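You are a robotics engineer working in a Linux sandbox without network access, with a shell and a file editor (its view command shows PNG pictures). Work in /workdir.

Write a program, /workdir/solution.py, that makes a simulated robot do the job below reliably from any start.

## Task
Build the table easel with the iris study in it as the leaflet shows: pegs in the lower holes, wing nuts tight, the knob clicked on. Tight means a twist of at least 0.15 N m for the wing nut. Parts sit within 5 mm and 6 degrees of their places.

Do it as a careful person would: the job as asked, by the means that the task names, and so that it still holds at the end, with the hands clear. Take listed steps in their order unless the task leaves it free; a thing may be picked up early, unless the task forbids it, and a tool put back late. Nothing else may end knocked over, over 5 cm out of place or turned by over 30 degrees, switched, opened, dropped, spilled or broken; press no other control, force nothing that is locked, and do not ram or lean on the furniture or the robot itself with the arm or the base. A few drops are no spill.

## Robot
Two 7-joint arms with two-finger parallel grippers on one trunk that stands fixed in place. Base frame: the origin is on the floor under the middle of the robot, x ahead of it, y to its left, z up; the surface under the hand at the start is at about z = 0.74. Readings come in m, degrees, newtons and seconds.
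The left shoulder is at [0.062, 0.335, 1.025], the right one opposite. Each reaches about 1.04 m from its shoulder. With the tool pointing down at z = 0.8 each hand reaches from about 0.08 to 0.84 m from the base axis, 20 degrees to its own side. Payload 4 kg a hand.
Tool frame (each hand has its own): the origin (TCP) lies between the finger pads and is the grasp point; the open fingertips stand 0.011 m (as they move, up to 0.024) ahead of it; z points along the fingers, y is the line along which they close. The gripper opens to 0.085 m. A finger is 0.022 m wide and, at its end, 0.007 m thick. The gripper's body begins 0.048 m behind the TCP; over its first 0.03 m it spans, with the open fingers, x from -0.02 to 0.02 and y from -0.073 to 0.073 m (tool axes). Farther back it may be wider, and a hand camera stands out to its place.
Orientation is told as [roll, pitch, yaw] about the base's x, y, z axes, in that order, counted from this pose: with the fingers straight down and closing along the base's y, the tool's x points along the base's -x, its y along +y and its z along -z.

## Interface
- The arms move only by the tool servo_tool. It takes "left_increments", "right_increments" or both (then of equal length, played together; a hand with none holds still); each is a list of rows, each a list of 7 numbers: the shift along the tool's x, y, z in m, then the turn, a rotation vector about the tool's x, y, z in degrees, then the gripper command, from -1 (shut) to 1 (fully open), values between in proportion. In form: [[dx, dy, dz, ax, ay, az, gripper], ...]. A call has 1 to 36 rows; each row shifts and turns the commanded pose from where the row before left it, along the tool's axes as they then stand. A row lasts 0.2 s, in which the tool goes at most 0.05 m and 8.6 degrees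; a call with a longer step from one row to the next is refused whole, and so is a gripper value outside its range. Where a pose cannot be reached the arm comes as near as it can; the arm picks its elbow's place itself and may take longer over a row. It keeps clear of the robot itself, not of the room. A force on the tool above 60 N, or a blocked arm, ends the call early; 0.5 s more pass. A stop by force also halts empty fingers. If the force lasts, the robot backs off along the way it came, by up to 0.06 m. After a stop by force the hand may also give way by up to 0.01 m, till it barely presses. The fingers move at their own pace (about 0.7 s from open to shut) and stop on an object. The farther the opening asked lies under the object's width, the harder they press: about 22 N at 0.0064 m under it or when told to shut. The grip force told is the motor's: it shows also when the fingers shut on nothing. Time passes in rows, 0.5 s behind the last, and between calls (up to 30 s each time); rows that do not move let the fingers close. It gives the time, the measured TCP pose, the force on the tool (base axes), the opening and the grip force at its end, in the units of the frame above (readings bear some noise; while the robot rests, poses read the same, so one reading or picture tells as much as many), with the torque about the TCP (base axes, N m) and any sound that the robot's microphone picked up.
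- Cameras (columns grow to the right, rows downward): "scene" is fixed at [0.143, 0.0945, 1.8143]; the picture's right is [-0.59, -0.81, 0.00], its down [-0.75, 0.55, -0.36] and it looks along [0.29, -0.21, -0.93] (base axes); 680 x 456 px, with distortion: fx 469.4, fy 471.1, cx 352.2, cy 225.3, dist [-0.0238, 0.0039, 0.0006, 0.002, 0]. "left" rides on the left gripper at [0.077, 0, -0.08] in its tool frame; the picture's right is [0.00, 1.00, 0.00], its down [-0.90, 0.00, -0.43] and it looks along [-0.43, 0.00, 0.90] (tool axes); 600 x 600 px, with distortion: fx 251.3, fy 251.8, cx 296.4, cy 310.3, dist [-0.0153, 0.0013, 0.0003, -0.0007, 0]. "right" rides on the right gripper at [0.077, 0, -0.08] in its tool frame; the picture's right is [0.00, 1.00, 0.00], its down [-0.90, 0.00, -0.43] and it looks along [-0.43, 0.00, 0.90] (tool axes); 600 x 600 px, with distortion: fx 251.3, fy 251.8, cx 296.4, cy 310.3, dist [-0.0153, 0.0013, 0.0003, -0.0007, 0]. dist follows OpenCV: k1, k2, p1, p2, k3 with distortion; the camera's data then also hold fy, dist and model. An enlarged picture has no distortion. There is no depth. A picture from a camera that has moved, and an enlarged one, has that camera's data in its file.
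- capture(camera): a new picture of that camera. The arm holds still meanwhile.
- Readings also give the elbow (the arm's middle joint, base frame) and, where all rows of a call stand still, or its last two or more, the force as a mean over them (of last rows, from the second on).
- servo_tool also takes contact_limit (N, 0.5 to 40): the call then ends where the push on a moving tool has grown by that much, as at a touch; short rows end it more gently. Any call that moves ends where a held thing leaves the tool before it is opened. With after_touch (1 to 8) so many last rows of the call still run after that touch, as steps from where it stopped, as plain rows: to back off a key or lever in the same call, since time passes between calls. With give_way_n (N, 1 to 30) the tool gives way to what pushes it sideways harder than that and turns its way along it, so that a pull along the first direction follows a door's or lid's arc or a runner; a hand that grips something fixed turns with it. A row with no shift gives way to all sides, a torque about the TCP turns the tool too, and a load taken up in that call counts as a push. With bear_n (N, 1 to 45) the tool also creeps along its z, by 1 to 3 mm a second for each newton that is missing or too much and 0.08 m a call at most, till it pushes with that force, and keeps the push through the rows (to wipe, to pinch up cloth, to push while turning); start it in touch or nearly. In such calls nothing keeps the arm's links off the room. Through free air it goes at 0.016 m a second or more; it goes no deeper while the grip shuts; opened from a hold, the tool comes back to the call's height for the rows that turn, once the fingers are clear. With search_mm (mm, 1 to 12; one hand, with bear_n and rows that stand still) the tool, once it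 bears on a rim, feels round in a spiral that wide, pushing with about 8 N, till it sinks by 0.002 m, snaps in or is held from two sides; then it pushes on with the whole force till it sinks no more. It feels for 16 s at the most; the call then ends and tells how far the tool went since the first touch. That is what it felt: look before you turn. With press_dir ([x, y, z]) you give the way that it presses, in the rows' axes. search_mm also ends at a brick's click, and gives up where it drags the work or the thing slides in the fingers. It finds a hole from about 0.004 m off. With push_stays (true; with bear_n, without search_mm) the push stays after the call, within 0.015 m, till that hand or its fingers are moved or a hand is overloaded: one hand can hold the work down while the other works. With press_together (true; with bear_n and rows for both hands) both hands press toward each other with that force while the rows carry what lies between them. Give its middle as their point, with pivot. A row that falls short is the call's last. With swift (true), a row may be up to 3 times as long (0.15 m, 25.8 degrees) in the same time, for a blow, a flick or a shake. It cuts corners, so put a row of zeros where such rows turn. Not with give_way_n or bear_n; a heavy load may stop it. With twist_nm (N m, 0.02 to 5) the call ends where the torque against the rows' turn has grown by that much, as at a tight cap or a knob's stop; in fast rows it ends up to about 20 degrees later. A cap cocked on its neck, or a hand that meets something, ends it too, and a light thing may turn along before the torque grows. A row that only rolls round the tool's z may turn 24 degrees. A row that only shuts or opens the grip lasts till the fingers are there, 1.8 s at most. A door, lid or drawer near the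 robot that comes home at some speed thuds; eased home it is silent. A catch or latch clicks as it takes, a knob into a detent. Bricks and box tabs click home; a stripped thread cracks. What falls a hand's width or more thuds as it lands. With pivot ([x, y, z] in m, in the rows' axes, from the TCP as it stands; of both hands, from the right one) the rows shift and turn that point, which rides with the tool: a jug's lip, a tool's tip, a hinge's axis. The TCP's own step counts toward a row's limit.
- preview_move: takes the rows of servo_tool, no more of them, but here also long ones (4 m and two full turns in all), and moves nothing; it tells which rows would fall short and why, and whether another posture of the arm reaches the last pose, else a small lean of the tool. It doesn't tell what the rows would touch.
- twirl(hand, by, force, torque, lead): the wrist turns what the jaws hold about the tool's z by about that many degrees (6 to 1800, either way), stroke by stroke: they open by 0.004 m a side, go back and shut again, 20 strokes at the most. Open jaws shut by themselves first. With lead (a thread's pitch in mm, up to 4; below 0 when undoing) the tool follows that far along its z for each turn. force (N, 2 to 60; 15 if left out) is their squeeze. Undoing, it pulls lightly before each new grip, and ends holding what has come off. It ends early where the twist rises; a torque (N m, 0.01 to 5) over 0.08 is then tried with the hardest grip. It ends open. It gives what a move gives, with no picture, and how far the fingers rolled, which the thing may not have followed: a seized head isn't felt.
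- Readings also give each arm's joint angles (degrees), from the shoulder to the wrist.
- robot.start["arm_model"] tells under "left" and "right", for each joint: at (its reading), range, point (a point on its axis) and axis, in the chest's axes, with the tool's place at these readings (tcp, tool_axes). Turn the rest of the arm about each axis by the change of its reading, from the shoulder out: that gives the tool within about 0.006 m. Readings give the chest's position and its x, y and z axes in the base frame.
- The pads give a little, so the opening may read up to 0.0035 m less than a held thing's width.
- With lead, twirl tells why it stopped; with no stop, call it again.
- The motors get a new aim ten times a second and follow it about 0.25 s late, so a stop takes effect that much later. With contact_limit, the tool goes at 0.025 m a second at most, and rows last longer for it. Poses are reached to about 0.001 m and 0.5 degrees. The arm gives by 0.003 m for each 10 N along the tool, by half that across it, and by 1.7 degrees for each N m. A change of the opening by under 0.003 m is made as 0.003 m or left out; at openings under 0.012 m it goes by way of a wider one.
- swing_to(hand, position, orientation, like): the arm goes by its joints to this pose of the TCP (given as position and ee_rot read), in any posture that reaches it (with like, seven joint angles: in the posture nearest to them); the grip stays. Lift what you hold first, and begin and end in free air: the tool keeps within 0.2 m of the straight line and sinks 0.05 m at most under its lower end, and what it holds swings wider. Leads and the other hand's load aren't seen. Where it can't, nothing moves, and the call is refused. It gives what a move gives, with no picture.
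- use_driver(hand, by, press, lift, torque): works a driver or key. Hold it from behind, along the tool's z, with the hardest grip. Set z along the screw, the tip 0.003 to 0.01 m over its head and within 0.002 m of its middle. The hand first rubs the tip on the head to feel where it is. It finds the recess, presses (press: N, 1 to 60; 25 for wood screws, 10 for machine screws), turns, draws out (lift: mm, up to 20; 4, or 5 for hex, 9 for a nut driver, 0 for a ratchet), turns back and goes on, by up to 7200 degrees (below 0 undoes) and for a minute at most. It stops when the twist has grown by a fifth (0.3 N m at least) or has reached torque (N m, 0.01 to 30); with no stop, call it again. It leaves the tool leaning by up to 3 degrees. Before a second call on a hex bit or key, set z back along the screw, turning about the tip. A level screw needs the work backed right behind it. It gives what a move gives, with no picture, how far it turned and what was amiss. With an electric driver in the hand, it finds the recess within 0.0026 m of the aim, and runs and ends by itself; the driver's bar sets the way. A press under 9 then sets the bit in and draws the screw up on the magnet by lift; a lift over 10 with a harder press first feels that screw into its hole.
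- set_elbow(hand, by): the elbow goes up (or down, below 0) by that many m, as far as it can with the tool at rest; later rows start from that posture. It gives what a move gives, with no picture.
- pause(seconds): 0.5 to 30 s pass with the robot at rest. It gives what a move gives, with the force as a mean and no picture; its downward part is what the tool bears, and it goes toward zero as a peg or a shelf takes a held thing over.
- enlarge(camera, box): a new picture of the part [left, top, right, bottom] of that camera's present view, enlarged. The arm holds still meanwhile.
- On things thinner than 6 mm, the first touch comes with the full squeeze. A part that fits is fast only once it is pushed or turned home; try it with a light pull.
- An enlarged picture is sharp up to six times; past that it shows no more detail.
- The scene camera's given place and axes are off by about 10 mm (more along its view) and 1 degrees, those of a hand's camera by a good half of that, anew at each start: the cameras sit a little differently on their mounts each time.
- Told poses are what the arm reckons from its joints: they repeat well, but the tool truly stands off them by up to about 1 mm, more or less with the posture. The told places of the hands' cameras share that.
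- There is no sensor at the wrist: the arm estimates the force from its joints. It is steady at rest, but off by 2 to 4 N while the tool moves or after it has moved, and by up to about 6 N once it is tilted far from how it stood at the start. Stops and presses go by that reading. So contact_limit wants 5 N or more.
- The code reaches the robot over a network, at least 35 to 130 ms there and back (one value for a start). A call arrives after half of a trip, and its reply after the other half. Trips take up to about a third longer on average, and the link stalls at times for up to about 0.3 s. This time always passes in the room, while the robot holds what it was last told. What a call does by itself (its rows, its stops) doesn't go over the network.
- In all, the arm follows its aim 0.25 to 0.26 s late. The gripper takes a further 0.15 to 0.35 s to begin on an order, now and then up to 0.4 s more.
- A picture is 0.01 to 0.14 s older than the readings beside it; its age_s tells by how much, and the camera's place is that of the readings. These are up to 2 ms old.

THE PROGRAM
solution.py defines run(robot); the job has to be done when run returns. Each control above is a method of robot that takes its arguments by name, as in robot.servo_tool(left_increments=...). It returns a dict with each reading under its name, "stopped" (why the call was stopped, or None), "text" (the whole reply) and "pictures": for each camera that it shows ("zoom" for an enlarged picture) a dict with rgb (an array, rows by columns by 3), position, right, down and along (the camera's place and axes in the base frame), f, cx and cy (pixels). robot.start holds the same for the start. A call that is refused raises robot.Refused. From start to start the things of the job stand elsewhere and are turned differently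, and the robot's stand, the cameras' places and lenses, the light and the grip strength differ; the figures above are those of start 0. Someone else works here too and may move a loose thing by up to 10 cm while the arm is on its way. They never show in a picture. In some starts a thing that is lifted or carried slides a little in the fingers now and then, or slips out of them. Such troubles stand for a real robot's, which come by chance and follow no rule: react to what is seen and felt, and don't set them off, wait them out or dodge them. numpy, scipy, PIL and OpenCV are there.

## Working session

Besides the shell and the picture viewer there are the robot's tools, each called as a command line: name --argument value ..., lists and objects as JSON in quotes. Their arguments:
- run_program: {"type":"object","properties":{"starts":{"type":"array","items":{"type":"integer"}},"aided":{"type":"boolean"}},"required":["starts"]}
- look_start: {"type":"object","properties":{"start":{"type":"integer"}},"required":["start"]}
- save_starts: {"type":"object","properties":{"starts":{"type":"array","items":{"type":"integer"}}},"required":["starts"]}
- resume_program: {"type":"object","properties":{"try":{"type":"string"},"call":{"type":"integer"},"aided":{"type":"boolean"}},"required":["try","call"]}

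Start 0 reads:
time: 0.0
left_position: [0.4501, 0.089, 1.0514]
left_ee_rot: [-0.1, 0.1, 0.2]
left_force: [0.0, 0.0, 0.0]
left_wrist_torque: [0.0, 0.0, 0.0]
left_opening: 0.0852
left_gripper_force: 0.0
left_joint angles: [16.6, 22.6, -22.6, 79.0, 8.5, 80.1, 140.8]
left_elbow: [0.214, 0.2899, 1.4141]
right_position: [0.4559, -0.2969, 1.0729]
right_ee_rot: [-0.1, -0.1, -0.1]
right_force: [0.0, 0.0, 0.0]
right_wrist_torque: [0.0, 0.0, 0.0]
right_opening: 0.0852
right_gripper_force: 0.0
right_joint angles: [-44.6, 33.0, -83.7, 86.4, 32.9, 89.6, 141.8]
right_elbow: [0.2119, -0.4952, 1.3809]
chest position: [0.0003, 0.0, 1.0248]
chest axes: [[1.0, 0.0004, 0.0], [-0.0004, 1.0, 0.0], [0.0, 0.0, 1.0]]
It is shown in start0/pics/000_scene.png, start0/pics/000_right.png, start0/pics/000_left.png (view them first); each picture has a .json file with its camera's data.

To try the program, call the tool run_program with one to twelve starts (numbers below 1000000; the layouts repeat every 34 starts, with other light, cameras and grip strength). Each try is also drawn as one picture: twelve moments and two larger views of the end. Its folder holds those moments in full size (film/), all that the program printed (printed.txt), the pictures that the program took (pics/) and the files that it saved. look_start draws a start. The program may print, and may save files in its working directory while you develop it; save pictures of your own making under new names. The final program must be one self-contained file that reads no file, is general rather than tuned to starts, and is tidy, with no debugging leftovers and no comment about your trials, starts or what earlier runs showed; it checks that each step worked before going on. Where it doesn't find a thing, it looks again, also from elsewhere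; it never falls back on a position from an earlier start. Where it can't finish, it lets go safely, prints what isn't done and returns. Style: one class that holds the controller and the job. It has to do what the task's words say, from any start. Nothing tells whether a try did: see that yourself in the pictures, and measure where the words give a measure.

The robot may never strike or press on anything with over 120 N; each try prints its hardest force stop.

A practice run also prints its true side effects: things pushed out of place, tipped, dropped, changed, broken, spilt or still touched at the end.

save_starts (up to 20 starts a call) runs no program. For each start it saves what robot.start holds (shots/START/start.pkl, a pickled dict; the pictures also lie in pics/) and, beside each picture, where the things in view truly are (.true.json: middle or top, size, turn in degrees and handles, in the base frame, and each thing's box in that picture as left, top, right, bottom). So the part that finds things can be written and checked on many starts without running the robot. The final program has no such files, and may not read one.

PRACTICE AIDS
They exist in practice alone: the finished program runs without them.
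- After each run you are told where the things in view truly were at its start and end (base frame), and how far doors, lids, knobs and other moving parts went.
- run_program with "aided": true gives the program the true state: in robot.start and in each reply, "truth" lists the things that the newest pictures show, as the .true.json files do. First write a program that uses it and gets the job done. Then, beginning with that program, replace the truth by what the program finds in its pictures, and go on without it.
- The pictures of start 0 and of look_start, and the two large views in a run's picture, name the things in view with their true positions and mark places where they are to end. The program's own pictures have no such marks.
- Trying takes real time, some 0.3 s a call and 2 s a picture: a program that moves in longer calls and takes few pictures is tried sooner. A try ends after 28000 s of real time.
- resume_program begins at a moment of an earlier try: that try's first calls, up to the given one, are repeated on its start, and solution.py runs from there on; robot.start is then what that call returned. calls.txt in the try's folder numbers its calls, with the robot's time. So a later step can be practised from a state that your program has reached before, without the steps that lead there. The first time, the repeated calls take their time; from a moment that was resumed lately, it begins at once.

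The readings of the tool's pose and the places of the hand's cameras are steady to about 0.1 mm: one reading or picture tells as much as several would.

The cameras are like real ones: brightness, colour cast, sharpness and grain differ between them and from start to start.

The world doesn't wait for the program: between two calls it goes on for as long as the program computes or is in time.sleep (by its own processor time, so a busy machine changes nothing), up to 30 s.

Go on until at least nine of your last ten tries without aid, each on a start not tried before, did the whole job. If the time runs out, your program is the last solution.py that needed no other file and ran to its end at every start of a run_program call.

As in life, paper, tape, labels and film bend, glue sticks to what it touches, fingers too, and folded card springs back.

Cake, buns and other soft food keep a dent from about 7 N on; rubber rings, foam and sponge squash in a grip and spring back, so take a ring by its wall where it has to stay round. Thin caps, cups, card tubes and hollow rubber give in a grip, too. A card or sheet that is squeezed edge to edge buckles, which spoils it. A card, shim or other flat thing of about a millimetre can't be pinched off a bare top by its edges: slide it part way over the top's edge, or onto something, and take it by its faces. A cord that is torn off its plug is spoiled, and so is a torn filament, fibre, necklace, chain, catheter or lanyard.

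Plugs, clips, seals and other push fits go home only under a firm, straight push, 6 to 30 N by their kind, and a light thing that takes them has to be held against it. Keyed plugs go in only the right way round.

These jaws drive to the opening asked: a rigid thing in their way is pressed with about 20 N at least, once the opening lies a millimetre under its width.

```bash
cd /workdir; ls -laR . | head -50; cat start0/pics/*.json; nproc; free -g; python3 -c "import cv2, scipy, numpy; print(cv2.__version__, scipy.__version__, numpy.__version__)"
```

```text
.:
total 16
drwxr-xr-x  4 agent agent 4096 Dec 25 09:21 .
drwxr-xr-x 22 root  root  4096 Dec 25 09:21 ..
drwxr-xr-x  2 agent agent 4096 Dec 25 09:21 pics
drwxr-xr-x  3 agent agent 4096 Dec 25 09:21 start0

./pics:
total 8
drwxr-xr-x 2 agent agent 4096 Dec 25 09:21 .
drwxr-xr-x 4 agent agent 4096 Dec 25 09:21 ..

./start0:
total 12
drwxr-xr-x 3 agent agent 4096 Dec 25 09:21 .
drwxr-xr-x 4 agent agent 4096 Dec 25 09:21 ..
drwxr-xr-x 2 agent agent 4096 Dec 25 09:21 pics

./start0/pics:
total 1476
drwxr-xr-x 2 agent agent   4096 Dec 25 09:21 .
drwxr-xr-x 3 agent agent   4096 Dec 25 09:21 ..
-rw-r--r-- 1 agent agent    276 Jan  1  1970 000_left.json
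-rw-r--r-- 1 agent agent 482864 Jan  1  1970 000_left.png
-rw-r--r-- 1 agent agent    275 Jan  1  1970 000_right.json
-rw-r--r-- 1 agent agent 471509 Jan  1  1970 000_right.png
-rw-r--r-- 1 agent agent    275 Jan  1  1970 000_scene.json
-rw-r--r-- 1 agent agent 530561 Jan  1  1970 000_scene.png
{"position": [0.3734, 0.0884, 1.1314], "right": [-0.0026, 1.0, -0.0013], "down": [0.9024, 0.0029, 0.4309], "along": [0.4309, -0.0001, -0.9024], "f": 251.3, "cx": 296.4, "cy": 310.3, "fy": 251.8, "dist": [-0.0153, 0.0013, 0.0003, -0.0007, 0], "model": "radial", "age_s": 0.026}{"position": [0.3784, -0.2969, 1.1526], "right": [0.0021, 1.0, -0.0014], "down": [0.901, -0.0013, 0.4338], "along": [0.4338, -0.0022, -0.901], "f": 251.3, "cx": 296.4, "cy": 310.3, "fy": 251.8, "dist": [-0.0153, 0.0013, 0.0003, -0.0007, 0], "model": "radial", "age_s": 0.035}{"position": [0.143, 0.0945, 1.8143], "right": [-0.5885, -0.8085, 0.0], "down": [-0.7546, 0.5494, -0.3588], "along": [0.2901, -0.2112, -0.9334], "f": 469.4, "cx": 352.2, "cy": 225.3, "fy": 471.1, "dist": [-0.0238, 0.0039, 0.0006, 0.002, 0], "model": "radial", "age_s": 0.089}2
               total        used        free      shared  buff/cache   available
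Mem:               3           0           3           0           0           3
Swap:              0           0           0
4.12.0 1.16.1 2.3.5
```

View /workdir/start0/pics/000_scene.png

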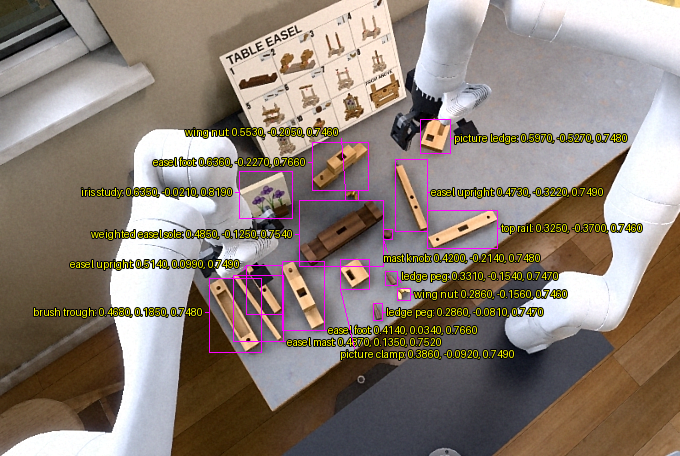

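View /workdir/start0/pics/000_right.png

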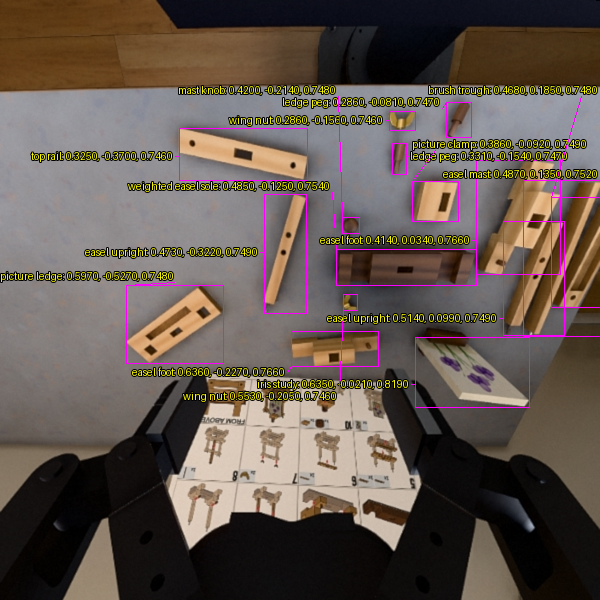

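View /workdir/start0/pics/000_left.png

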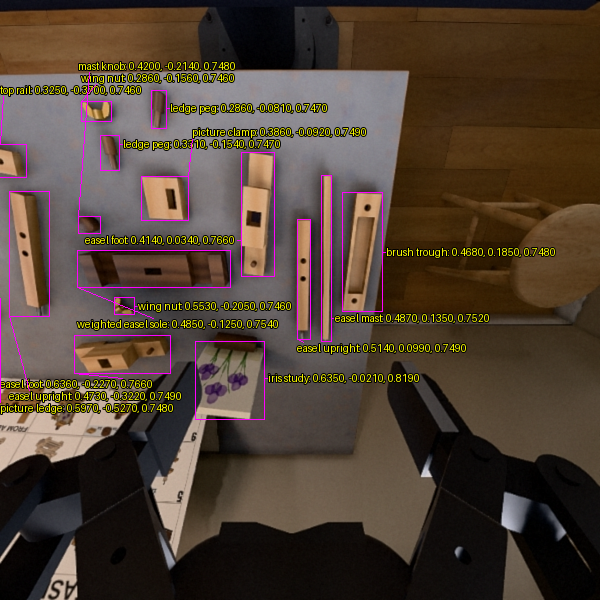

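save_starts --starts '[0,1,2,3,4,5,6,7,8,9,10,11,12,13,14,15,16,17,18,19]'

```text
shots/0: start.pkl, pics/000_scene.true.json, pics/000_right.true.json, pics/000_left.true.json
shots/1: start.pkl, pics/000_scene.true.json, pics/000_right.true.json, pics/000_left.true.json
shots/2: start.pkl, pics/000_scene.true.json, pics/000_right.true.json, pics/000_left.true.json
shots/3: start.pkl, pics/000_scene.true.json, pics/000_right.true.json, pics/000_left.true.json
shots/4: start.pkl, pics/000_scene.true.json, pics/000_right.true.json, pics/000_left.true.json
shots/5: start.pkl, pics/000_scene.true.json, pics/000_right.true.json, pics/000_left.true.json
shots/6: start.pkl, pics/000_scene.true.json, pics/000_right.true.json, pics/000_left.true.json
shots/7: start.pkl, pics/000_scene.true.json, pics/000_right.true.json, pics/000_left.true.json
shots/8: start.pkl, pics/000_scene.true.json, pics/000_right.true.json, pics/000_left.true.json
shots/9: start.pkl, pics/000_scene.true.json, pics/000_right.true.json, pics/000_left.true.json
shots/10: start.pkl, pics/000_scene.true.json, pics/000_right.true.json, pics/000_left.true.json
shots/11: start.pkl, pics/000_scene.true.json, pics/000_right.true.json, pics/000_left.true.json
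shots/12: start.pkl, pics/000_scene.true.json, pics/000_right.true.json, pics/000_left.true.json
shots/13: start.pkl, pics/000_scene.true.json, pics/000_right.true.json, pics/000_left.true.json
shots/14: start.pkl, pics/000_scene.true.json, pics/000_right.true.json, pics/000_left.true.json
shots/15: start.pkl, pics/000_scene.true.json, pics/000_right.true.json, pics/000_left.true.json
shots/16: start.pkl, pics/000_scene.true.json, pics/000_right.true.json, pics/000_left.true.json
shots/17: start.pkl, pics/000_scene.true.json, pics/000_right.true.json, pics/000_left.true.json
shots/18: start.pkl, pics/000_scene.true.json, pics/000_right.true.json, pics/000_left.true.json
shots/19: start.pkl, pics/000_scene.true.json, pics/000_right.true.json, pics/000_left.true.json
```

look_start --start 1

```text
time: 0.0
left_position: [0.5197, 0.1579, 0.9989]
left_ee_rot: [0.0, 0.0, -0.1]
left_force: [0.0, 0.0, 0.0]
left_wrist_torque: [0.0, 0.0, 0.0]
left_opening: 0.0853
left_gripper_force: 0.1
left_joint angles: [-3.4, 32.5, -40.6, 79.1, 21.1, 76.1, 142.3]
left_elbow: [0.282, 0.3498, 1.382]
right_position: [0.5723, -0.3917, 0.9953]
right_ee_rot: [0.0, 0.0, 0.0]
right_force: [0.0, 0.0, 0.0]
right_wrist_torque: [0.0, 0.0, 0.0]
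right_opening: 0.0853
right_gripper_force: 0.1
right_joint angles: [26.0, 40.6, 63.7, 76.4, -35.9, 84.1, -144.8]
right_elbow: [0.3139, -0.2159, 1.34]
chest position: [-0.0, 0.0001, 1.0247]
chest axes: [[1.0, 0.0, 0.0], [0.0, 1.0, 0.0], [0.0, 0.0, 1.0]]
pictures: runs/002_start1/pics/000_scene.png, runs/002_start1/pics/000_right.png, runs/002_start1/pics/000_left.png
```

```bash
cd /workdir; ls -R shots/0 runs; cat shots/0/pics/000_scene.true.json; python3 -c "
import pickle
d=pickle.load(open('shots/0/start.pkl','rb'))
for k,v in d.items():
    if k=='pictures':
        for c,p in v.items(): print(c,{a:(b if a!='rgb' else b.shape) for a,b in p.items()})
    else: print(k,repr(v))
"; pip list 2>/dev/null
```

```text
runs:
002_start1

runs/002_start1:
pics

runs/002_start1/pics:
000_left.json
000_left.png
000_right.json
000_right.png
000_scene.json
000_scene.png

shots/0:
pics
start.pkl

shots/0/pics:
000_left.json
000_left.png
000_left.true.json
000_right.json
000_right.png
000_right.true.json
000_scene.json
000_scene.png
000_scene.true.json
{"time_s": 0.0, "things": [{"name": "weighted easel sole", "centre": [0.485, -0.125, 0.754], "size": [0.21, 0.05, 0.028], "yaw": -90.0, "tilt": 0, "foot_top_z": [0.74, 0.768], "box": [299, 200, 383, 266]}, {"name": "easel foot", "centre": [0.414, 0.034, 0.766], "size": [0.03, 0.16, 0.052], "yaw": 82.0, "tilt": 0, "foot_top_z": [0.74, 0.792], "box": [282, 261, 324, 330]}, {"name": "easel upright", "centre": [0.514, 0.099, 0.749], "size": [0.018, 0.018, 0.201], "yaw": -90.0, "tilt": 90, "foot_top_z": [0.74, 0.758], "box": [246, 265, 282, 314]}, {"name": "ledge peg", "centre": [0.286, -0.081, 0.747], "size": [0.014, 0.014, 0.037], "yaw": -109.0, "tilt": 90, "foot_top_z": [0.738, 0.755], "box": [373, 303, 382, 320]}, {"name": "easel foot",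 "centre": [0.636, -0.227, 0.766], "size": [0.03, 0.16, 0.052], "yaw": -174.0, "tilt": 0, "foot_top_z": [0.74, 0.792], "box": [312, 142, 368, 190]}, {"name": "easel upright", "centre": [0.473, -0.322, 0.749], "size": [0.018, 0.018, 0.201], "yaw": -108.0, "tilt": 90, "foot_top_z": [0.74, 0.758], "box": [395, 159, 427, 231]}, {"name": "ledge peg", "centre": [0.331, -0.154, 0.747], "size": [0.014, 0.014, 0.037], "yaw": -92.0, "tilt": 90, "foot_top_z": [0.738, 0.755], "box": [385, 271, 397, 285]}, {"name": "picture ledge", "centre": [0.597, -0.527, 0.748], "size": [0.19, 0.058, 0.016], "yaw": -55.0, "tilt": 0, "foot_top_z": [0.74, 0.756], "box": [420, 119, 450, 153]}, {"name": "top rail", "centre": [0.325, -0.37, 0.746], "size": [0.176, 0.029, 0.012], "yaw": 79.0, "tilt": 0, "foot_top_z": [0.74, 0.752], "box": [427, 210, 497, 248]}, {"name": "easel mast", "centre": [0.487, 0.135, 0.752], "size": [0.024, 0.01, 0.257], "yaw": -178.0, "tilt": 90, "foot_top_z": [0.74, 0.764], "box": [233, 275, 283, 341]}, {"name": "iris study", "centre": [0.635, -0.021, 0.819], "size": [0.1, 0.012, 0.147], "yaw": -99.0, "tilt": 0, "foot_top_z": [0.746, 0.893], "box": [239, 171, 292, 218]}, {"name": "picture clamp", "centre": [0.386, -0.092, 0.749], "size": [0.052, 0.047, 0.018], "yaw": -3.0, "tilt": 0, "foot_top_z": [0.74, 0.758], "box": [340, 259, 369, 289]}, {"name": "brush trough", "centre": [0.468, 0.185, 0.748], "size": [0.176, 0.034, 0.016], "yaw": 178.0, "tilt": 0, "foot_top_z": [0.74, 0.756], "box": [209, 278, 261, 352]}, {"name": "wing nut", "centre": [0.553, -0.205, 0.746], "size": [0.034, 0.013, 0.018], "yaw": -150.0, "tilt": 90, "foot_top_z": [0.74, 0.753], "box": [345, 190, 358, 200]}, {"name": "wing nut", "centre": [0.286, -0.156, 0.746], "size": [0.034, 0.013, 0.018], "yaw": -89.0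, "tilt": 90, "foot_top_z": [0.74, 0.753], "box": [397, 288, 410, 300]}, {"name": "mast knob", "centre": [0.42, -0.214, 0.748], "size": [0.022, 0.022, 0.016], "yaw": -109.0, "tilt": 0, "foot_top_z": [0.74, 0.756], "box": [383, 229, 392, 239]}]}stopped None
text 'time: 0.0\nleft_position: [0.4501, 0.089, 1.0514]\nleft_ee_rot: [-0.1, 0.1, 0.2]\nleft_force: [0.0, 0.0, 0.0]\nleft_wrist_torque: [0.0, 0.0, 0.0]\nleft_opening: 0.0852\nleft_gripper_force: 0.0\nleft_joint angles: [16.6, 22.6, -22.6, 79.0, 8.5, 80.1, 140.8]\nleft_elbow: [0.214, 0.2899, 1.4141]\nright_position: [0.4559, -0.2969, 1.0729]\nright_ee_rot: [-0.1, -0.1, -0.1]\nright_force: [0.0, 0.0, 0.0]\nright_wrist_torque: [0.0, 0.0, 0.0]\nright_opening: 0.0852\nright_gripper_force: 0.0\nright_joint angles: [-44.6, 33.0, -83.7, 86.4, 32.9, 89.6, 141.8]\nright_elbow: [0.2119, -0.4952, 1.3809]\nchest position: [0.0003, 0.0, 1.0248]\nchest axes: [[1.0, 0.0004, 0.0], [-0.0004, 1.0, 0.0], [0.0, 0.0, 1.0]]'
time 0.0
left_position [0.4501, 0.089, 1.0514]
left_ee_rot [-0.1, 0.1, 0.2]
left_force [0.0, 0.0, 0.0]
left_wrist_torque [0.0, 0.0, 0.0]
left_opening 0.0852
left_gripper_force 0.0
left_joint angles [16.6, 22.6, -22.6, 79.0, 8.5, 80.1, 140.8]
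left_elbow [0.214, 0.2899, 1.4141]
right_position [0.4559, -0.2969, 1.0729]
right_ee_rot [-0.1, -0.1, -0.1]
right_force [0.0, 0.0, 0.0]
right_wrist_torque [0.0, 0.0, 0.0]
right_opening 0.0852
right_gripper_force 0.0
right_joint angles [-44.6, 33.0, -83.7, 86.4, 32.9, 89.6, 141.8]
right_elbow [0.2119, -0.4952, 1.3809]
chest position [0.0003, 0.0, 1.0248]
chest axes [[1.0, 0.0004, 0.0], [-0.0004, 1.0, 0.0], [0.0, 0.0, 1.0]]
scene {'position': array([0.143 , 0.0945, 1.8143]), 'right': array([-0.5885, -0.8085,  0.    ]), 'down': array([-0.7546,  0.5494, -0.3588]), 'along': array([ 0.2901, -0.2112, -0.9334]), 'f': 469.4, 'cx': 352.2, 'cy': 225.3, 'fy': 471.1, 'dist': array([-0.0238,  0.0039,  0.0006,  0.002 ,  0.    ]), 'model': 'radial', 'age_s': 0.089, 'rgb': (456, 680, 3)}
right {'position': array([ 0.3784, -0.2969,  1.1526]), 'right': array([ 0.0021,  1.    , -0.0014]), 'down': array([ 0.901 , -0.0013,  0.4338]), 'along': array([ 0.4338, -0.0022, -0.901 ]), 'f': 251.3, 'cx': 296.4, 'cy': 310.3, 'fy': 251.8, 'dist': array([-0.0153,  0.0013,  0.0003, -0.0007,  0.    ]), 'model': 'radial', 'age_s': 0.035, 'rgb': (600, 600, 3)}
left {'position': array([0.3734, 0.0884, 1.1314]), 'right': array([-0.0026,  1.    , -0.0013]), 'down': array([0.9024, 0.0029, 0.4309]), 'along': array([ 4.309e-01, -1.000e-04, -9.024e-01]), 'f': 251.3, 'cx': 296.4, 'cy': 310.3, 'fy': 251.8, 'dist': array([-0.0153,  0.0013,  0.0003, -0.0007,  0.    ]), 'model': 'radial', 'age_s': 0.026, 'rgb': (600, 600, 3)}
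arm_model {'left': {'at': [16.63, 22.62, -22.56, 78.98, 8.48, 80.11, 140.76], 'range': [[-175.0, 175.0], [-126.0, 126.0], [-175.0, 175.0], [2.0, 145.0], [-175.0, 175.0], [-117.0, 117.0], [-175.0, 175.0]], 'point': [[0.06, 0.33, -0.1284], [0.0615, 0.3351, 0.0], [0.1409, 0.3181, 0.1942], [0.2146, 0.29, 0.3893], [0.3701, 0.1555, 0.3544], [0.4509, 0.0895, 0.3362], [0.4505, 0.0891, 0.1687]], 'axis': [[0.0, 0.0, -1.0], [0.2862, 0.9582, 0.0], [0.3685, -0.1101, 0.9231], [0.6036, 0.7835, -0.1476], [0.7644, -0.6214, -0.1721], [0.6305, 0.7762, -0.0023], [-0.0017, -0.0016, -1.0]], 'slides': [False, False, False, False, False, False, False], 'tcp': [0.4503, 0.0889, 0.0267], 'tool_axes': [[-1.0, -0.0027, 0.0017], [-0.0027, 1.0, -0.0016], [-0.0017, -0.0016, -1.0]]}, 'right': {'at': [-44.61, 32.96, -83.65, 86.4, 32.87, 89.57, 141.78], 'range': [[-175.0, 175.0], [-126.0, 126.0], [-175.0, 175.0], [2.0, 145.0], [-175.0, 175.0], [-117.0, 117.0], [-175.0, 175.0]], 'point': [[0.06, -0.33, -0.1284], [0.0562, -0.3338, 0.0], [0.1332, -0.4188, 0.1765], [0.2114, -0.4949, 0.3565], [0.3722, -0.3621, 0.3584], [0.4554, -0.2966, 0.3576], [0.4556, -0.2967, 0.1902]], 'axis': [[0.0, 0.0, 1.0], [0.7023, 0.7119, 0.0], [-0.3874, 0.3821, -0.839], [-0.5159, 0.6643, 0.5408], [-0.7869, -0.6171, 0.0073], [-0.6171, 0.7869, -0.0023], [-0.0016, 0.0017, 1.0]], 'slides': [False, False, False, False, False, False, False], 'tcp': [0.4558, -0.297, 0.0481], 'tool_axes': [[-1.0, 0.0021, -0.0016], [0.0021, 1.0, -0.0017], [0.0016, -0.0017, -1.0]]}}
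```

View /workdir/runs/002_start1/pics/000_scene.png

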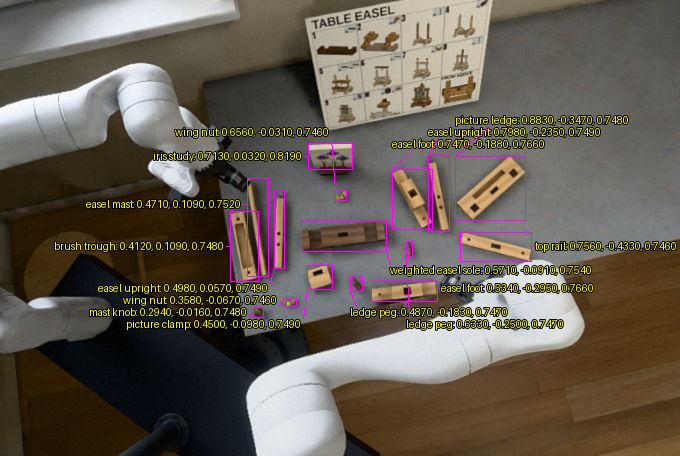

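save_starts --starts '[20,21,22,23,24,25,26,27,28,29,30,31,32,33,34,35]'

```text
shots/20: start.pkl, pics/000_scene.true.json, pics/000_right.true.json, pics/000_left.true.json
shots/21: start.pkl, pics/000_scene.true.json, pics/000_right.true.json, pics/000_left.true.json
shots/22: start.pkl, pics/000_scene.true.json, pics/000_right.true.json, pics/000_left.true.json
shots/23: start.pkl, pics/000_scene.true.json, pics/000_right.true.json, pics/000_left.true.json
shots/24: start.pkl, pics/000_scene.true.json, pics/000_right.true.json, pics/000_left.true.json
shots/25: start.pkl, pics/000_scene.true.json, pics/000_right.true.json, pics/000_left.true.json
shots/26: start.pkl, pics/000_scene.true.json, pics/000_right.true.json, pics/000_left.true.json
shots/27: start.pkl, pics/000_scene.true.json, pics/000_right.true.json, pics/000_left.true.json
shots/28: start.pkl, pics/000_scene.true.json, pics/000_right.true.json, pics/000_left.true.json
shots/29: start.pkl, pics/000_scene.true.json, pics/000_right.true.json, pics/000_left.true.json
shots/30: start.pkl, pics/000_scene.true.json, pics/000_right.true.json, pics/000_left.true.json
shots/31: start.pkl, pics/000_scene.true.json, pics/000_right.true.json, pics/000_left.true.json
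shots/32: start.pkl, pics/000_scene.true.json, pics/000_right.true.json, pics/000_left.true.json
shots/33: start.pkl, pics/000_scene.true.json, pics/000_right.true.json, pics/000_left.true.json
shots/34: start.pkl, pics/000_scene.true.json, pics/000_right.true.json, pics/000_left.true.json
shots/35: start.pkl, pics/000_scene.true.json, pics/000_right.true.json, pics/000_left.true.json
```

```bash
cd /workdir; cat > solution.py <<'E'
def run(robot):
    print(robot.start.keys())
    print(robot.start.get('truth'))
    print([m for m in dir(robot) if not m.startswith('_')])
    r=robot.enlarge(camera='scene', box=[295,0,505,135])
    print(r['text'])
    print({k:(v if k!='rgb' else v.shape) for k,v in r['pictures']['zoom'].items()})
    for b in ([305,15,405,80],[390,0,500,70],[310,60,420,130],[400,45,500,112]):
        robot.enlarge(camera='scene', box=b)
    for b in ([215,170,330,290],[290,200,400,300],[380,150,540,240],[340,230,440,310],[240,270,340,330],[295,130,375,210]):
        robot.enlarge(camera='scene', box=b)
E
python3 - <<'E'
import json,glob
for s in range(36):
    t={}
    for c in ('scene','left','right'):
        for k in json.load(open(f'shots/{s}/pics/000_{c}.true.json'))['things']:
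            t[(k['name'],tuple(k['centre']))]=k
    print('START',s,len(t))
    if s<4:
        for k in sorted(t): print('  ',k,t[k]['size'],t[k]['yaw'],t[k]['tilt'],t[k]['foot_top_z'])
E
```

```text
START 0 16
   ('brush trough', (0.468, 0.185, 0.748)) [0.176, 0.034, 0.016] 178.0 0 [0.74, 0.756]
   ('easel foot', (0.414, 0.034, 0.766)) [0.03, 0.16, 0.052] 82.0 0 [0.74, 0.792]
   ('easel foot', (0.636, -0.227, 0.766)) [0.03, 0.16, 0.052] -174.0 0 [0.74, 0.792]
   ('easel mast', (0.487, 0.135, 0.752)) [0.024, 0.01, 0.257] -178.0 90 [0.74, 0.764]
   ('easel upright', (0.473, -0.322, 0.749)) [0.018, 0.018, 0.201] -108.0 90 [0.74, 0.758]
   ('easel upright', (0.514, 0.099, 0.749)) [0.018, 0.018, 0.201] -90.0 90 [0.74, 0.758]
   ('iris study', (0.635, -0.021, 0.819)) [0.1, 0.012, 0.147] -99.0 0 [0.746, 0.893]
   ('ledge peg', (0.286, -0.081, 0.747)) [0.014, 0.014, 0.037] -109.0 90 [0.738, 0.755]
   ('ledge peg', (0.331, -0.154, 0.747)) [0.014, 0.014, 0.037] -92.0 90 [0.738, 0.755]
   ('mast knob', (0.42, -0.214, 0.748)) [0.022, 0.022, 0.016] -109.0 0 [0.74, 0.756]
   ('picture clamp', (0.386, -0.092, 0.749)) [0.052, 0.047, 0.018] -3.0 0 [0.74, 0.758]
   ('picture ledge', (0.597, -0.527, 0.748)) [0.19, 0.058, 0.016] -55.0 0 [0.74, 0.756]
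   ('top rail', (0.325, -0.37, 0.746)) [0.176, 0.029, 0.012] 79.0 0 [0.74, 0.752]
   ('weighted easel sole', (0.485, -0.125, 0.754)) [0.21, 0.05, 0.028] -90.0 0 [0.74, 0.768]
   ('wing nut', (0.286, -0.156, 0.746)) [0.034, 0.013, 0.018] -89.0 90 [0.74, 0.753]
   ('wing nut', (0.553, -0.205, 0.746)) [0.034, 0.013, 0.018] -150.0 90 [0.74, 0.753]
START 1 16
   ('brush trough', (0.412, 0.109, 0.748)) [0.176, 0.034, 0.016] 46.0 0 [0.74, 0.756]
   ('easel foot', (0.534, -0.295, 0.766)) [0.03, 0.16, 0.052] -141.0 0 [0.74, 0.792]
   ('easel foot', (0.747, -0.188, 0.766)) [0.03, 0.16, 0.052] -30.0 0 [0.74, 0.792]
   ('easel mast', (0.471, 0.109, 0.752)) [0.024, 0.01, 0.257] -136.0 90 [0.74, 0.764]
   ('easel upright', (0.498, 0.057, 0.749)) [0.018, 0.018, 0.201] -57.0 90 [0.74, 0.758]
   ('easel upright', (0.798, -0.235, 0.749)) [0.018, 0.018, 0.201] -48.0 90 [0.74, 0.758]
   ('iris study', (0.713, 0.032, 0.819)) [0.1, 0.012, 0.147] -54.0 0 [0.746, 0.893]
   ('ledge peg', (0.487, -0.183, 0.747)) [0.014, 0.014, 0.037] -22.0 90 [0.738, 0.755]
   ('ledge peg', (0.633, -0.25, 0.747)) [0.014, 0.014, 0.037] -54.0 90 [0.738, 0.755]
   ('mast knob', (0.294, -0.016, 0.748)) [0.022, 0.022, 0.016] 111.0 0 [0.74, 0.756]
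   ('picture clamp', (0.45, -0.098, 0.749)) [0.052, 0.047, 0.018] -40.0 0 [0.74, 0.758]
   ('picture ledge', (0.883, -0.347, 0.748)) [0.19, 0.058, 0.016] 164.0 0 [0.74, 0.756]
   ('top rail', (0.756, -0.433, 0.746)) [0.176, 0.029, 0.012] 108.0 0 [0.74, 0.752]
   ('weighted easel sole', (0.571, -0.091, 0.754)) [0.21, 0.05, 0.028] -50.0 0 [0.74, 0.768]
   ('wing nut', (0.358, -0.067, 0.746)) [0.034, 0.013, 0.018] 119.0 90 [0.74, 0.753]
   ('wing nut', (0.656, -0.031, 0.746)) [0.034, 0.013, 0.018] 155.0 90 [0.74, 0.753]
START 2 16
   ('brush trough', (0.427, 0.101, 0.748)) [0.176, 0.034, 0.016] 46.0 0 [0.74, 0.756]
   ('easel foot', (0.528, 0.019, 0.766)) [0.03, 0.16, 0.052] -47.0 0 [0.74, 0.792]
   ('easel foot', (0.773, -0.174, 0.766)) [0.03, 0.16, 0.052] -38.0 0 [0.74, 0.792]
   ('easel mast', (0.417, 0.027, 0.752)) [0.024, 0.01, 0.257] -134.0 90 [0.74, 0.764]
   ('easel upright', (0.504, 0.063, 0.749)) [0.018, 0.018, 0.201] -45.0 90 [0.74, 0.758]
   ('easel upright', (0.829, -0.239, 0.749)) [0.018, 0.018, 0.201] -57.0 90 [0.74, 0.758]
   ('iris study', (0.68, 0.068, 0.819)) [0.1, 0.012, 0.147] -29.0 0 [0.746, 0.893]
   ('ledge peg', (0.53, -0.042, 0.747)) [0.014, 0.014, 0.037] -52.0 90 [0.738, 0.755]
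   ('ledge peg', (0.617, -0.213, 0.747)) [0.014, 0.014, 0.037] -57.0 90 [0.738, 0.755]
   ('mast knob', (0.529, -0.242, 0.748)) [0.022, 0.022, 0.016] -17.0 0 [0.74, 0.756]
   ('picture clamp', (0.599, -0.001, 0.749)) [0.052, 0.047, 0.018] -50.0 0 [0.74, 0.758]
   ('picture ledge', (0.94, -0.314, 0.748)) [0.19, 0.058, 0.016] -177.0 0 [0.74, 0.756]
   ('top rail', (0.711, -0.378, 0.746)) [0.176, 0.029, 0.012] -39.0 0 [0.74, 0.752]
   ('weighted easel sole', (0.712, -0.092, 0.754)) [0.21, 0.05, 0.028] -121.0 0 [0.74, 0.768]
   ('wing nut', (0.575, -0.155, 0.746)) [0.034, 0.013, 0.018] 149.0 90 [0.74, 0.753]
   ('wing nut', (0.862, -0.07, 0.746)) [0.034, 0.013, 0.018] 133.0 90 [0.74, 0.753]
START 3 16
   ('brush trough', (0.366, 0.221, 0.748)) [0.176, 0.034, 0.016] 45.0 0 [0.74, 0.756]
   ('easel foot', (0.474, 0.099, 0.766)) [0.03, 0.16, 0.052] -46.0 0 [0.74, 0.792]
   ('easel foot', (0.725, -0.106, 0.766)) [0.03, 0.16, 0.052] -45.0 0 [0.74, 0.792]
   ('easel mast', (0.415, 0.191, 0.752)) [0.024, 0.01, 0.257] -142.0 90 [0.74, 0.764]
   ('easel upright', (0.473, 0.171, 0.749)) [0.018, 0.018, 0.201] -45.0 90 [0.74, 0.758]
   ('easel upright', (0.792, -0.154, 0.749)) [0.018, 0.018, 0.201] -45.0 90 [0.74, 0.758]
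   ('iris study', (0.625, 0.108, 0.819)) [0.1, 0.012, 0.147] -59.0 0 [0.746, 0.893]
   ('ledge peg', (0.512, -0.106, 0.747)) [0.014, 0.014, 0.037] -30.0 90 [0.738, 0.755]
   ('ledge peg', (0.552, -0.143, 0.747)) [0.014, 0.014, 0.037] -10.0 90 [0.738, 0.755]
   ('mast knob', (0.291, 0.081, 0.748)) [0.022, 0.022, 0.016] -103.0 0 [0.74, 0.756]
   ('picture clamp', (0.572, -0.061, 0.749)) [0.052, 0.047, 0.018] -12.0 0 [0.74, 0.758]
   ('picture ledge', (0.927, -0.237, 0.748)) [0.19, 0.058, 0.016] -71.0 0 [0.74, 0.756]
   ('top rail', (0.696, -0.307, 0.746)) [0.176, 0.029, 0.012] 104.0 0 [0.74, 0.752]
   ('weighted easel sole', (0.62, 0.009, 0.754)) [0.21, 0.05, 0.028] -45.0 0 [0.74, 0.768]
   ('wing nut', (0.387, -0.028, 0.746)) [0.034, 0.013, 0.018] 91.0 90 [0.74, 0.753]
   ('wing nut', (0.736, 0.032, 0.746)) [0.034, 0.013, 0.018] -103.0 90 [0.74, 0.753]
START 4 16
START 5 16
START 6 16
START 7 16
START 8 16
START 9 16
START 10 16
START 11 16
START 12 16
START 13 16
START 14 16
START 15 16
START 16 16
START 17 16
START 18 16
START 19 16
START 20 16
START 21 16
START 22 16
START 23 16
START 24 16
START 25 16
START 26 16
START 27 16
START 28 16
START 29 16
START 30 16
START 31 16
START 32 16
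START 33 16
START 34 16
START 35 16
```

run_program --starts '[1]' --aided true

```text
start 1: the program ran to its end; ended at 1 s after 11 calls; force stops 0; side effects: none; picture: runs/004_start1/film.png
truly, at the start (base frame, m): weighted easel sole middle [0.571, -0.091, 0.754], turned -50.0 degrees; easel foot middle [0.534, -0.295, 0.766], turned -141.0 degrees; easel upright middle [0.498, 0.057, 0.749], turned -57.0 degrees; ledge peg middle [0.487, -0.183, 0.747], turned -22.0 degrees; easel foot middle [0.747, -0.188, 0.766], turned -30.0 degrees; easel upright middle [0.798, -0.235, 0.749], turned -48.0 degrees; ledge peg middle [0.633, -0.25, 0.747], turned -54.0 degrees; picture ledge middle [0.883, -0.347, 0.748], turned 164.0 degrees; top rail middle [0.756, -0.433, 0.746], turned 108.0 degrees; easel mast middle [0.471, 0.109, 0.752], turned -136.0 degrees; iris study middle [0.713, 0.032, 0.819], turned -54.0 degrees; picture clamp middle [0.45, -0.098, 0.749], turned -40.0 degrees; brush trough middle [0.412, 0.109, 0.748], turned 46.0 degrees; wing nut middle [0.358, -0.067, 0.746], turned 119.0 degrees; wing nut middle [0.656, -0.031, 0.746], turned 155.0 degrees; mast knob middle [0.294, -0.016, 0.748], turned 111.0 degrees
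truly, at the end (base frame, m): weighted easel sole middle [0.571, -0.091, 0.754], turned -50.0 degrees; easel foot middle [0.534, -0.295, 0.766], turned -141.0 degrees; easel upright middle [0.498, 0.057, 0.749], turned -57.0 degrees; ledge peg middle [0.487, -0.183, 0.747], turned -22.0 degrees; easel foot middle [0.747, -0.188, 0.766], turned -30.0 degrees; easel upright middle [0.798, -0.235, 0.749], turned -48.0 degrees; ledge peg middle [0.633, -0.25, 0.747], turned -54.0 degrees; picture ledge middle [0.883, -0.347, 0.748], turned 164.0 degrees; top rail middle [0.756, -0.433, 0.746], turned 108.0 degrees; easel mast middle [0.471, 0.109, 0.752], turned -136.0 degrees; iris study middle [0.713, 0.032, 0.819], turned -54.0 degrees; picture clamp middle [0.45, -0.098, 0.749], turned -40.0 degrees; brush trough middle [0.412, 0.109, 0.748], turned 46.0 degrees; wing nut middle [0.358, -0.067, 0.746], turned 119.0 degrees; wing nut middle [0.656, -0.031, 0.746], turned 155.0 degrees; mast knob middle [0.294, -0.016, 0.748], turned 111.0 degrees
t_top_z': [0.74, 0.768]}, {'name': 'easel foot', 'centre': [0.534, -0.295, 0.766], 'size': [0.03, 0.16, 0.052], 'yaw': -141.0, 'tilt': 0, 'foot_top_z': [0.74, 0.792]}, {'name': 'easel upright', 'centre': [0.498, 0.057, 0.749], 'size': [0.018, 0.018, 0.201], 'yaw': -57.0, 'tilt': 90, 'foot_top_z': [0.74, 0.758]}, {'name': 'ledge peg', 'centre': [0.487, -0.183, 0.747], 'size': [0.014, 0.014, 0.037], 'yaw': -22.0, 'tilt': 90, 'foot_top_z': [0.738, 0.755]}, {'name': 'easel foot', 'centre': [0.747, -0.188, 0.766], 'size': [0.03, 0.16, 0.052], 'yaw': -30.0, 'tilt': 0, 'foot_top_z': [0.74, 0.792]}, {'name': 'easel upright', 'centre': [0.798, -0.235, 0.749], 'size': [0.018, 0.018, 0.201], 'yaw': -48.0, 'tilt': 90, 'foot_top_z': [0.74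, 0.758]}, {'name': 'ledge peg', 'centre': [0.633, -0.25, 0.747], 'size': [0.014, 0.014, 0.037], 'yaw': -54.0, 'tilt': 90, 'foot_top_z': [0.738, 0.755]}, {'name': 'picture ledge', 'centre': [0.883, -0.347, 0.748], 'size': [0.19, 0.058, 0.016], 'yaw': 164.0, 'tilt': 0, 'foot_top_z': [0.74, 0.756]}, {'name': 'top rail', 'centre': [0.756, -0.433, 0.746], 'size': [0.176, 0.029, 0.012], 'yaw': 108.0, 'tilt': 0, 'foot_top_z': [0.74, 0.752]}, {'name': 'easel mast', 'centre': [0.471, 0.109, 0.752], 'size': [0.024, 0.01, 0.257], 'yaw': -136.0, 'tilt': 90, 'foot_top_z': [0.74, 0.764]}, {'name': 'iris study', 'centre': [0.713, 0.032, 0.819], 'size': [0.1, 0.012, 0.147], 'yaw': -54.0, 'tilt': 0, 'foot_top_z': [0.746, 0.893]}, {'name': 'picture clamp', 'centre': [0.45, -0.098, 0.749], 'size': [0.052, 0.047, 0.018], 'yaw': -40.0, 'tilt': 0, 'foot_top_z': [0.74, 0.758]}, {'name': 'brush trough', 'centre': [0.412, 0.109, 0.748], 'size': [0.176, 0.034, 0.016], 'yaw': 46.0, 'tilt': 0, 'foot_top_z': [0.74, 0.756]}, {'name': 'wing nut', 'centre': [0.358, -0.067, 0.746], 'size': [0.034, 0.013, 0.018], 'yaw': 119.0, 'tilt': 90, 'foot_top_z': [0.74, 0.753]}, {'name': 'wing nut', 'centre': [0.656, -0.031, 0.746], 'size': [0.034, 0.013, 0.018], 'yaw': 155.0, 'tilt': 90, 'foot_top_z': [0.74, 0.753]}, {'name': 'mast knob', 'centre': [0.294, -0.016, 0.748], 'size': [0.022, 0.022, 0.016], 'yaw': 111.0, 'tilt': 0, 'foot_top_z': [0.74, 0.756]}]
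['Refused', 'start']
3.21 times; it has an f, cx and cy of its own
{'position': array([ 0.457 , -0.212 ,  1.7953]), 'right': array([ 0.5278, -0.8493,  0.    ]), 'down': array([-0.8388, -0.5213, -0.1572]), 'along': array([ 0.1335,  0.083 , -0.9876]), 'f': 1355.0, 'cx': 186.0, 'cy': 736.0, 'age_s': 0.039, 'rgb': (455, 680, 3)}
```

```bash
cd /workdir; ls -R runs/004_start1; cat runs/004_start1/calls.txt
```

```text
runs/004_start1:
calls.txt
film
film.png
pics
printed.txt
solution.py

runs/004_start1/film:
00_0s.png
01_0s.png
02_0s.png
03_0s.png
04_0s.png
05_0s.png
06_1s.png
07_1s.png
08_1s.png
09_1s.png
10_1s.png
11_1s.png

runs/004_start1/pics:
000_left.json
000_left.png
000_right.json
000_right.png
000_scene.json
000_scene.png
001_zoom.json
001_zoom.png
002_zoom.json
002_zoom.png
003_zoom.json
003_zoom.png
004_zoom.json
004_zoom.png
005_zoom.json
005_zoom.png
006_zoom.json
006_zoom.png
007_zoom.json
007_zoom.png
008_zoom.json
008_zoom.png
009_zoom.json
009_zoom.png
010_zoom.json
010_zoom.png
011_zoom.json
011_zoom.png
1 0.1 s enlarge
2 0.2 s enlarge
3 0.3 s enlarge
4 0.4 s enlarge
5 0.5 s enlarge
6 0.6 s enlarge
7 0.7 s enlarge
8 0.8 s enlarge
9 0.8 s enlarge
10 0.9 s enlarge
11 1.0 s enlarge
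```

View /workdir/runs/004_start1/film.png

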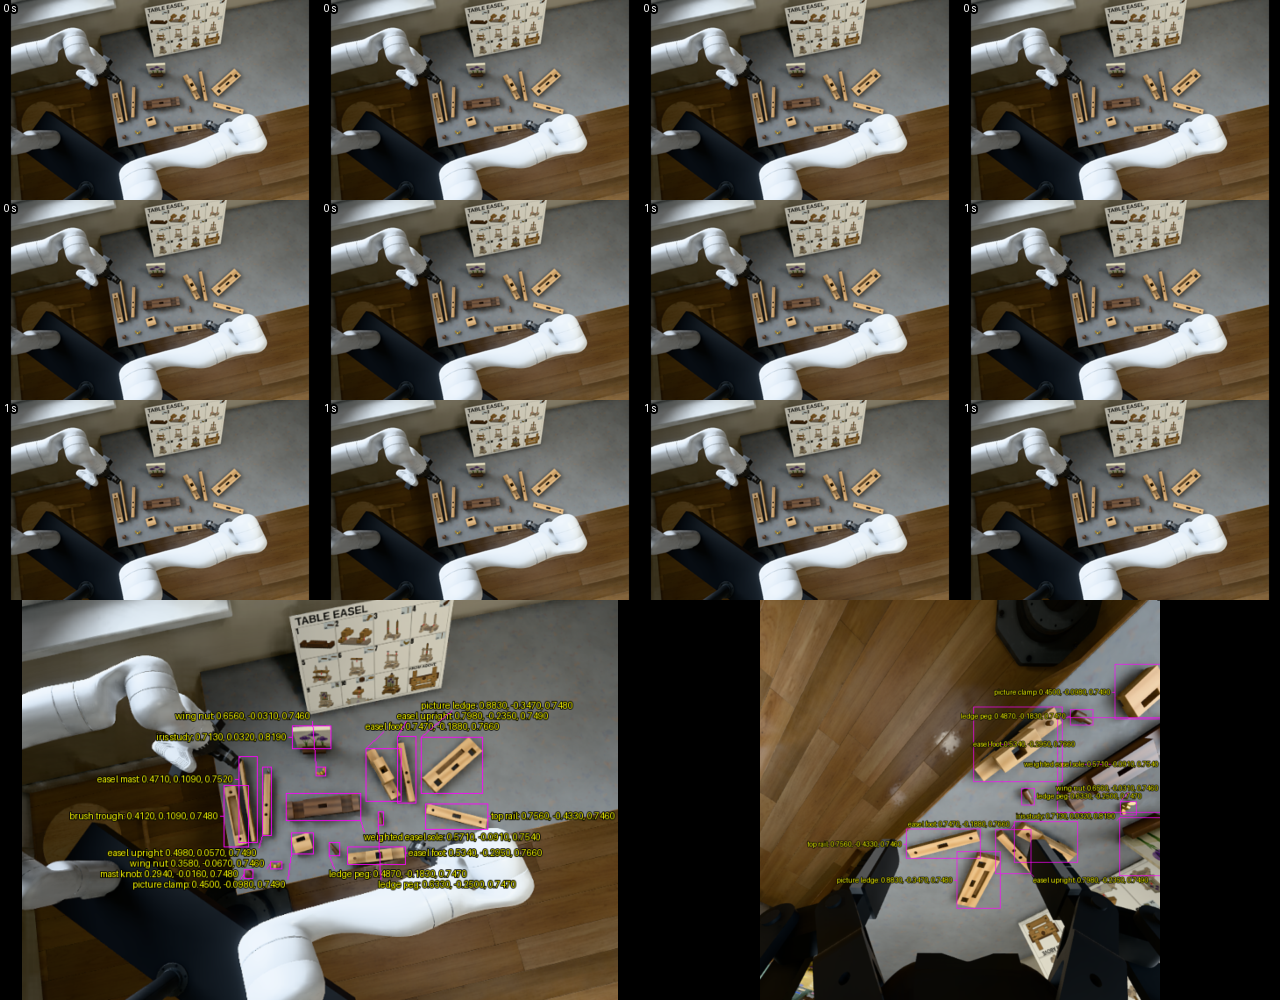

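View /workdir/runs/004_start1/pics/001_zoom.png

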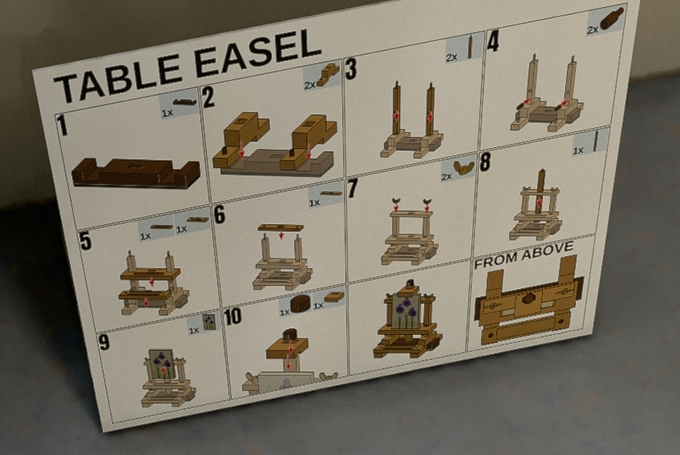

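View /workdir/runs/004_start1/pics/002_zoom.png

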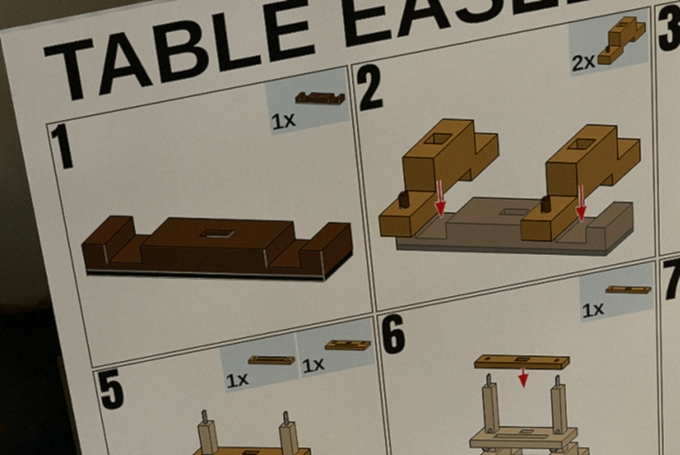

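```bash
cd /workdir; mkdir -p dev; cat > dev/base.py <<'E'
import numpy as np, cv2, pickle, time
from scipy.spatial.transform import Rotation as Rot
R0=np.diag([-1.,1,-1])
def rpy2R(e): return Rot.from_euler('xyz',e,degrees=True).as_matrix()@R0
def R2rpy(R): return Rot.from_matrix(R@R0).as_euler('xyz',degrees=True)
def Rz(a): return Rot.from_euler('z',a,degrees=True).as_matrix()
def Ry(a): return Rot.from_euler('y',a,degrees=True).as_matrix()
def Rx(a): return Rot.from_euler('x',a,degrees=True).as_matrix()
def unit(v): v=np.asarray(v,float); return v/np.linalg.norm(v)
def project(pic,P):
    P=np.asarray(P,float); d=P-pic['position']
    z=d@pic['along']; x=d@pic['right']/z; y=d@pic['down']/z
    if 'dist' in pic:
        k1,k2,p1,p2,k3=pic['dist']; r2=x*x+y*y; s=1+k1*r2+k2*r2*r2
        x,y=x*s+2*p1*x*y+p2*(r2+2*x*x), y*s+p1*(r2+2*y*y)+2*p2*x*y
    return np.stack([pic['cx']+pic['f']*x,pic['cy']+pic.get('fy',pic['f'])*y],-1)
def ray(pic,uv):
    uv=np.asarray(uv,float)
    x0=(uv[...,0]-pic['cx'])/pic['f']; y0=(uv[...,1]-pic['cy'])/pic.get('fy',pic['f']); x,y=x0,y0
    if 'dist' in pic:
        k1,k2,p1,p2,k3=pic['dist']
        for _ in range(6):
            r2=x*x+y*y; s=1+k1*r2+k2*r2*r2
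            x,y=(x0-2*p1*x*y-p2*(r2+2*x*x))/s,(y0-p1*(r2+2*y*y)-2*p2*x*y)/s
    return x[...,None]*pic['right']+y[...,None]*pic['down']+pic['along']
def onplane(pic,uv,z):
    d=ray(pic,uv); return pic['position']+d*((z-pic['position'][2])/d[...,2])[...,None]
CAMP=np.array([0.077,0,-0.08]); CAMR=np.array([[0,1,0],[-0.902,0,-0.431],[-0.431,0,0.902]]).T
class Dev:
    def __init__(s,robot):
        s.r=robot; s.last=robot.start; s.g={'left':1.,'right':1.}; s.n=0; s.pics=[]
    def pose(s,h): return np.array(s.last[h+'_position']),rpy2R(s.last[h+'_ee_rot'])
    def do(s,name,**k):
        r=getattr(s.r,name)(**k)
        if 'left_position' in r: s.last=r
        return r
    def move(s,h,p,R=None,g=None,step=.04,turn=8,**k):
        p0,Rc=s.pose(h)
        if R is None: R=Rc
        if g is not None: s.g[h]=g
        p=np.asarray(p,float); rv=Rot.from_matrix(Rc.T@R).as_rotvec()
        n=int(max(1,np.ceil(np.linalg.norm(p-p0)/step),np.ceil(np.degrees(np.linalg.norm(rv))/turn)))
        rows=[]
        for i in range(n):
            Ri=Rc@Rot.from_rotvec(rv*i/n).as_matrix()
            rows.append([*map(float,Ri.T@(p-p0)/n),*map(float,np.degrees(rv/n)),s.g[h]])
        for i in range(0,n,36):
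            r=s.do('servo_tool',**{h+'_increments':rows[i:i+36]},**k)
            if r['stopped']: print('STOPPED',r['stopped']); break
        e=np.linalg.norm(s.pose(h)[0]-p)
        if e>.003: print('short',h,e,r['text'][:400])
        return r
    def camto(s,h,c,target,down):
        z=unit(np.asarray(target,float)-c); y=unit(down-z*(z@down)); x=np.cross(y,z)
        R=np.stack([x,y,z],1)@CAMR.T
        R=Rot.from_matrix(R).as_matrix()
        return np.asarray(c)-R@CAMP,R
    def cap(s,cam):
        r=s.do('capture',camera=cam); p=r['pictures'][cam]; s.pics.append(p); return p
    def zoom(s,cam,box):
        r=s.do('enlarge',camera=cam,box=[int(round(b)) for b in box]); p=r['pictures']['zoom']; s.pics.append(p); return p
E
python3 - <<'E'
import sys; sys.path.insert(0,'dev')
from base import *
d=pickle.load(open('shots/0/start.pkl','rb'))
p=d['pictures']['scene']
print(onplane(p,[[257,163],[407,98]],.74))
d=pickle.load(open('shots/1/start.pkl','rb'))
p=d['pictures']['scene']
print(onplane(p,[[327,128],[478,99]],.74))
E
```

```text
[[ 0.76134266 -0.05053327  0.74      ]
 [ 0.68988858 -0.48925122  0.74      ]]
[[ 0.78421976  0.06969027  0.74      ]
 [ 1.06551631 -0.22849228  0.74      ]]
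```

```bash
cd /workdir; cat dev/base.py > solution.py; cat >> solution.py <<'E'
def run(robot):
    d=Dev(robot)
    h='right'
    p,R=d.camto(h,np.array([.45,-.22,.98]),[.80,-.28,.97],np.array([0,0,1.]))
    print(p,R2rpy(R))
    r=d.move(h,p,R); print(r['text'])
    pic=d.cap(h)
    for y in (20,120,220,320):
        for x in (100,200,300,400):
            pass
    pickle.dump(d.pics,open('pics.pkl','wb'))
E
```

```text
(no output)
```

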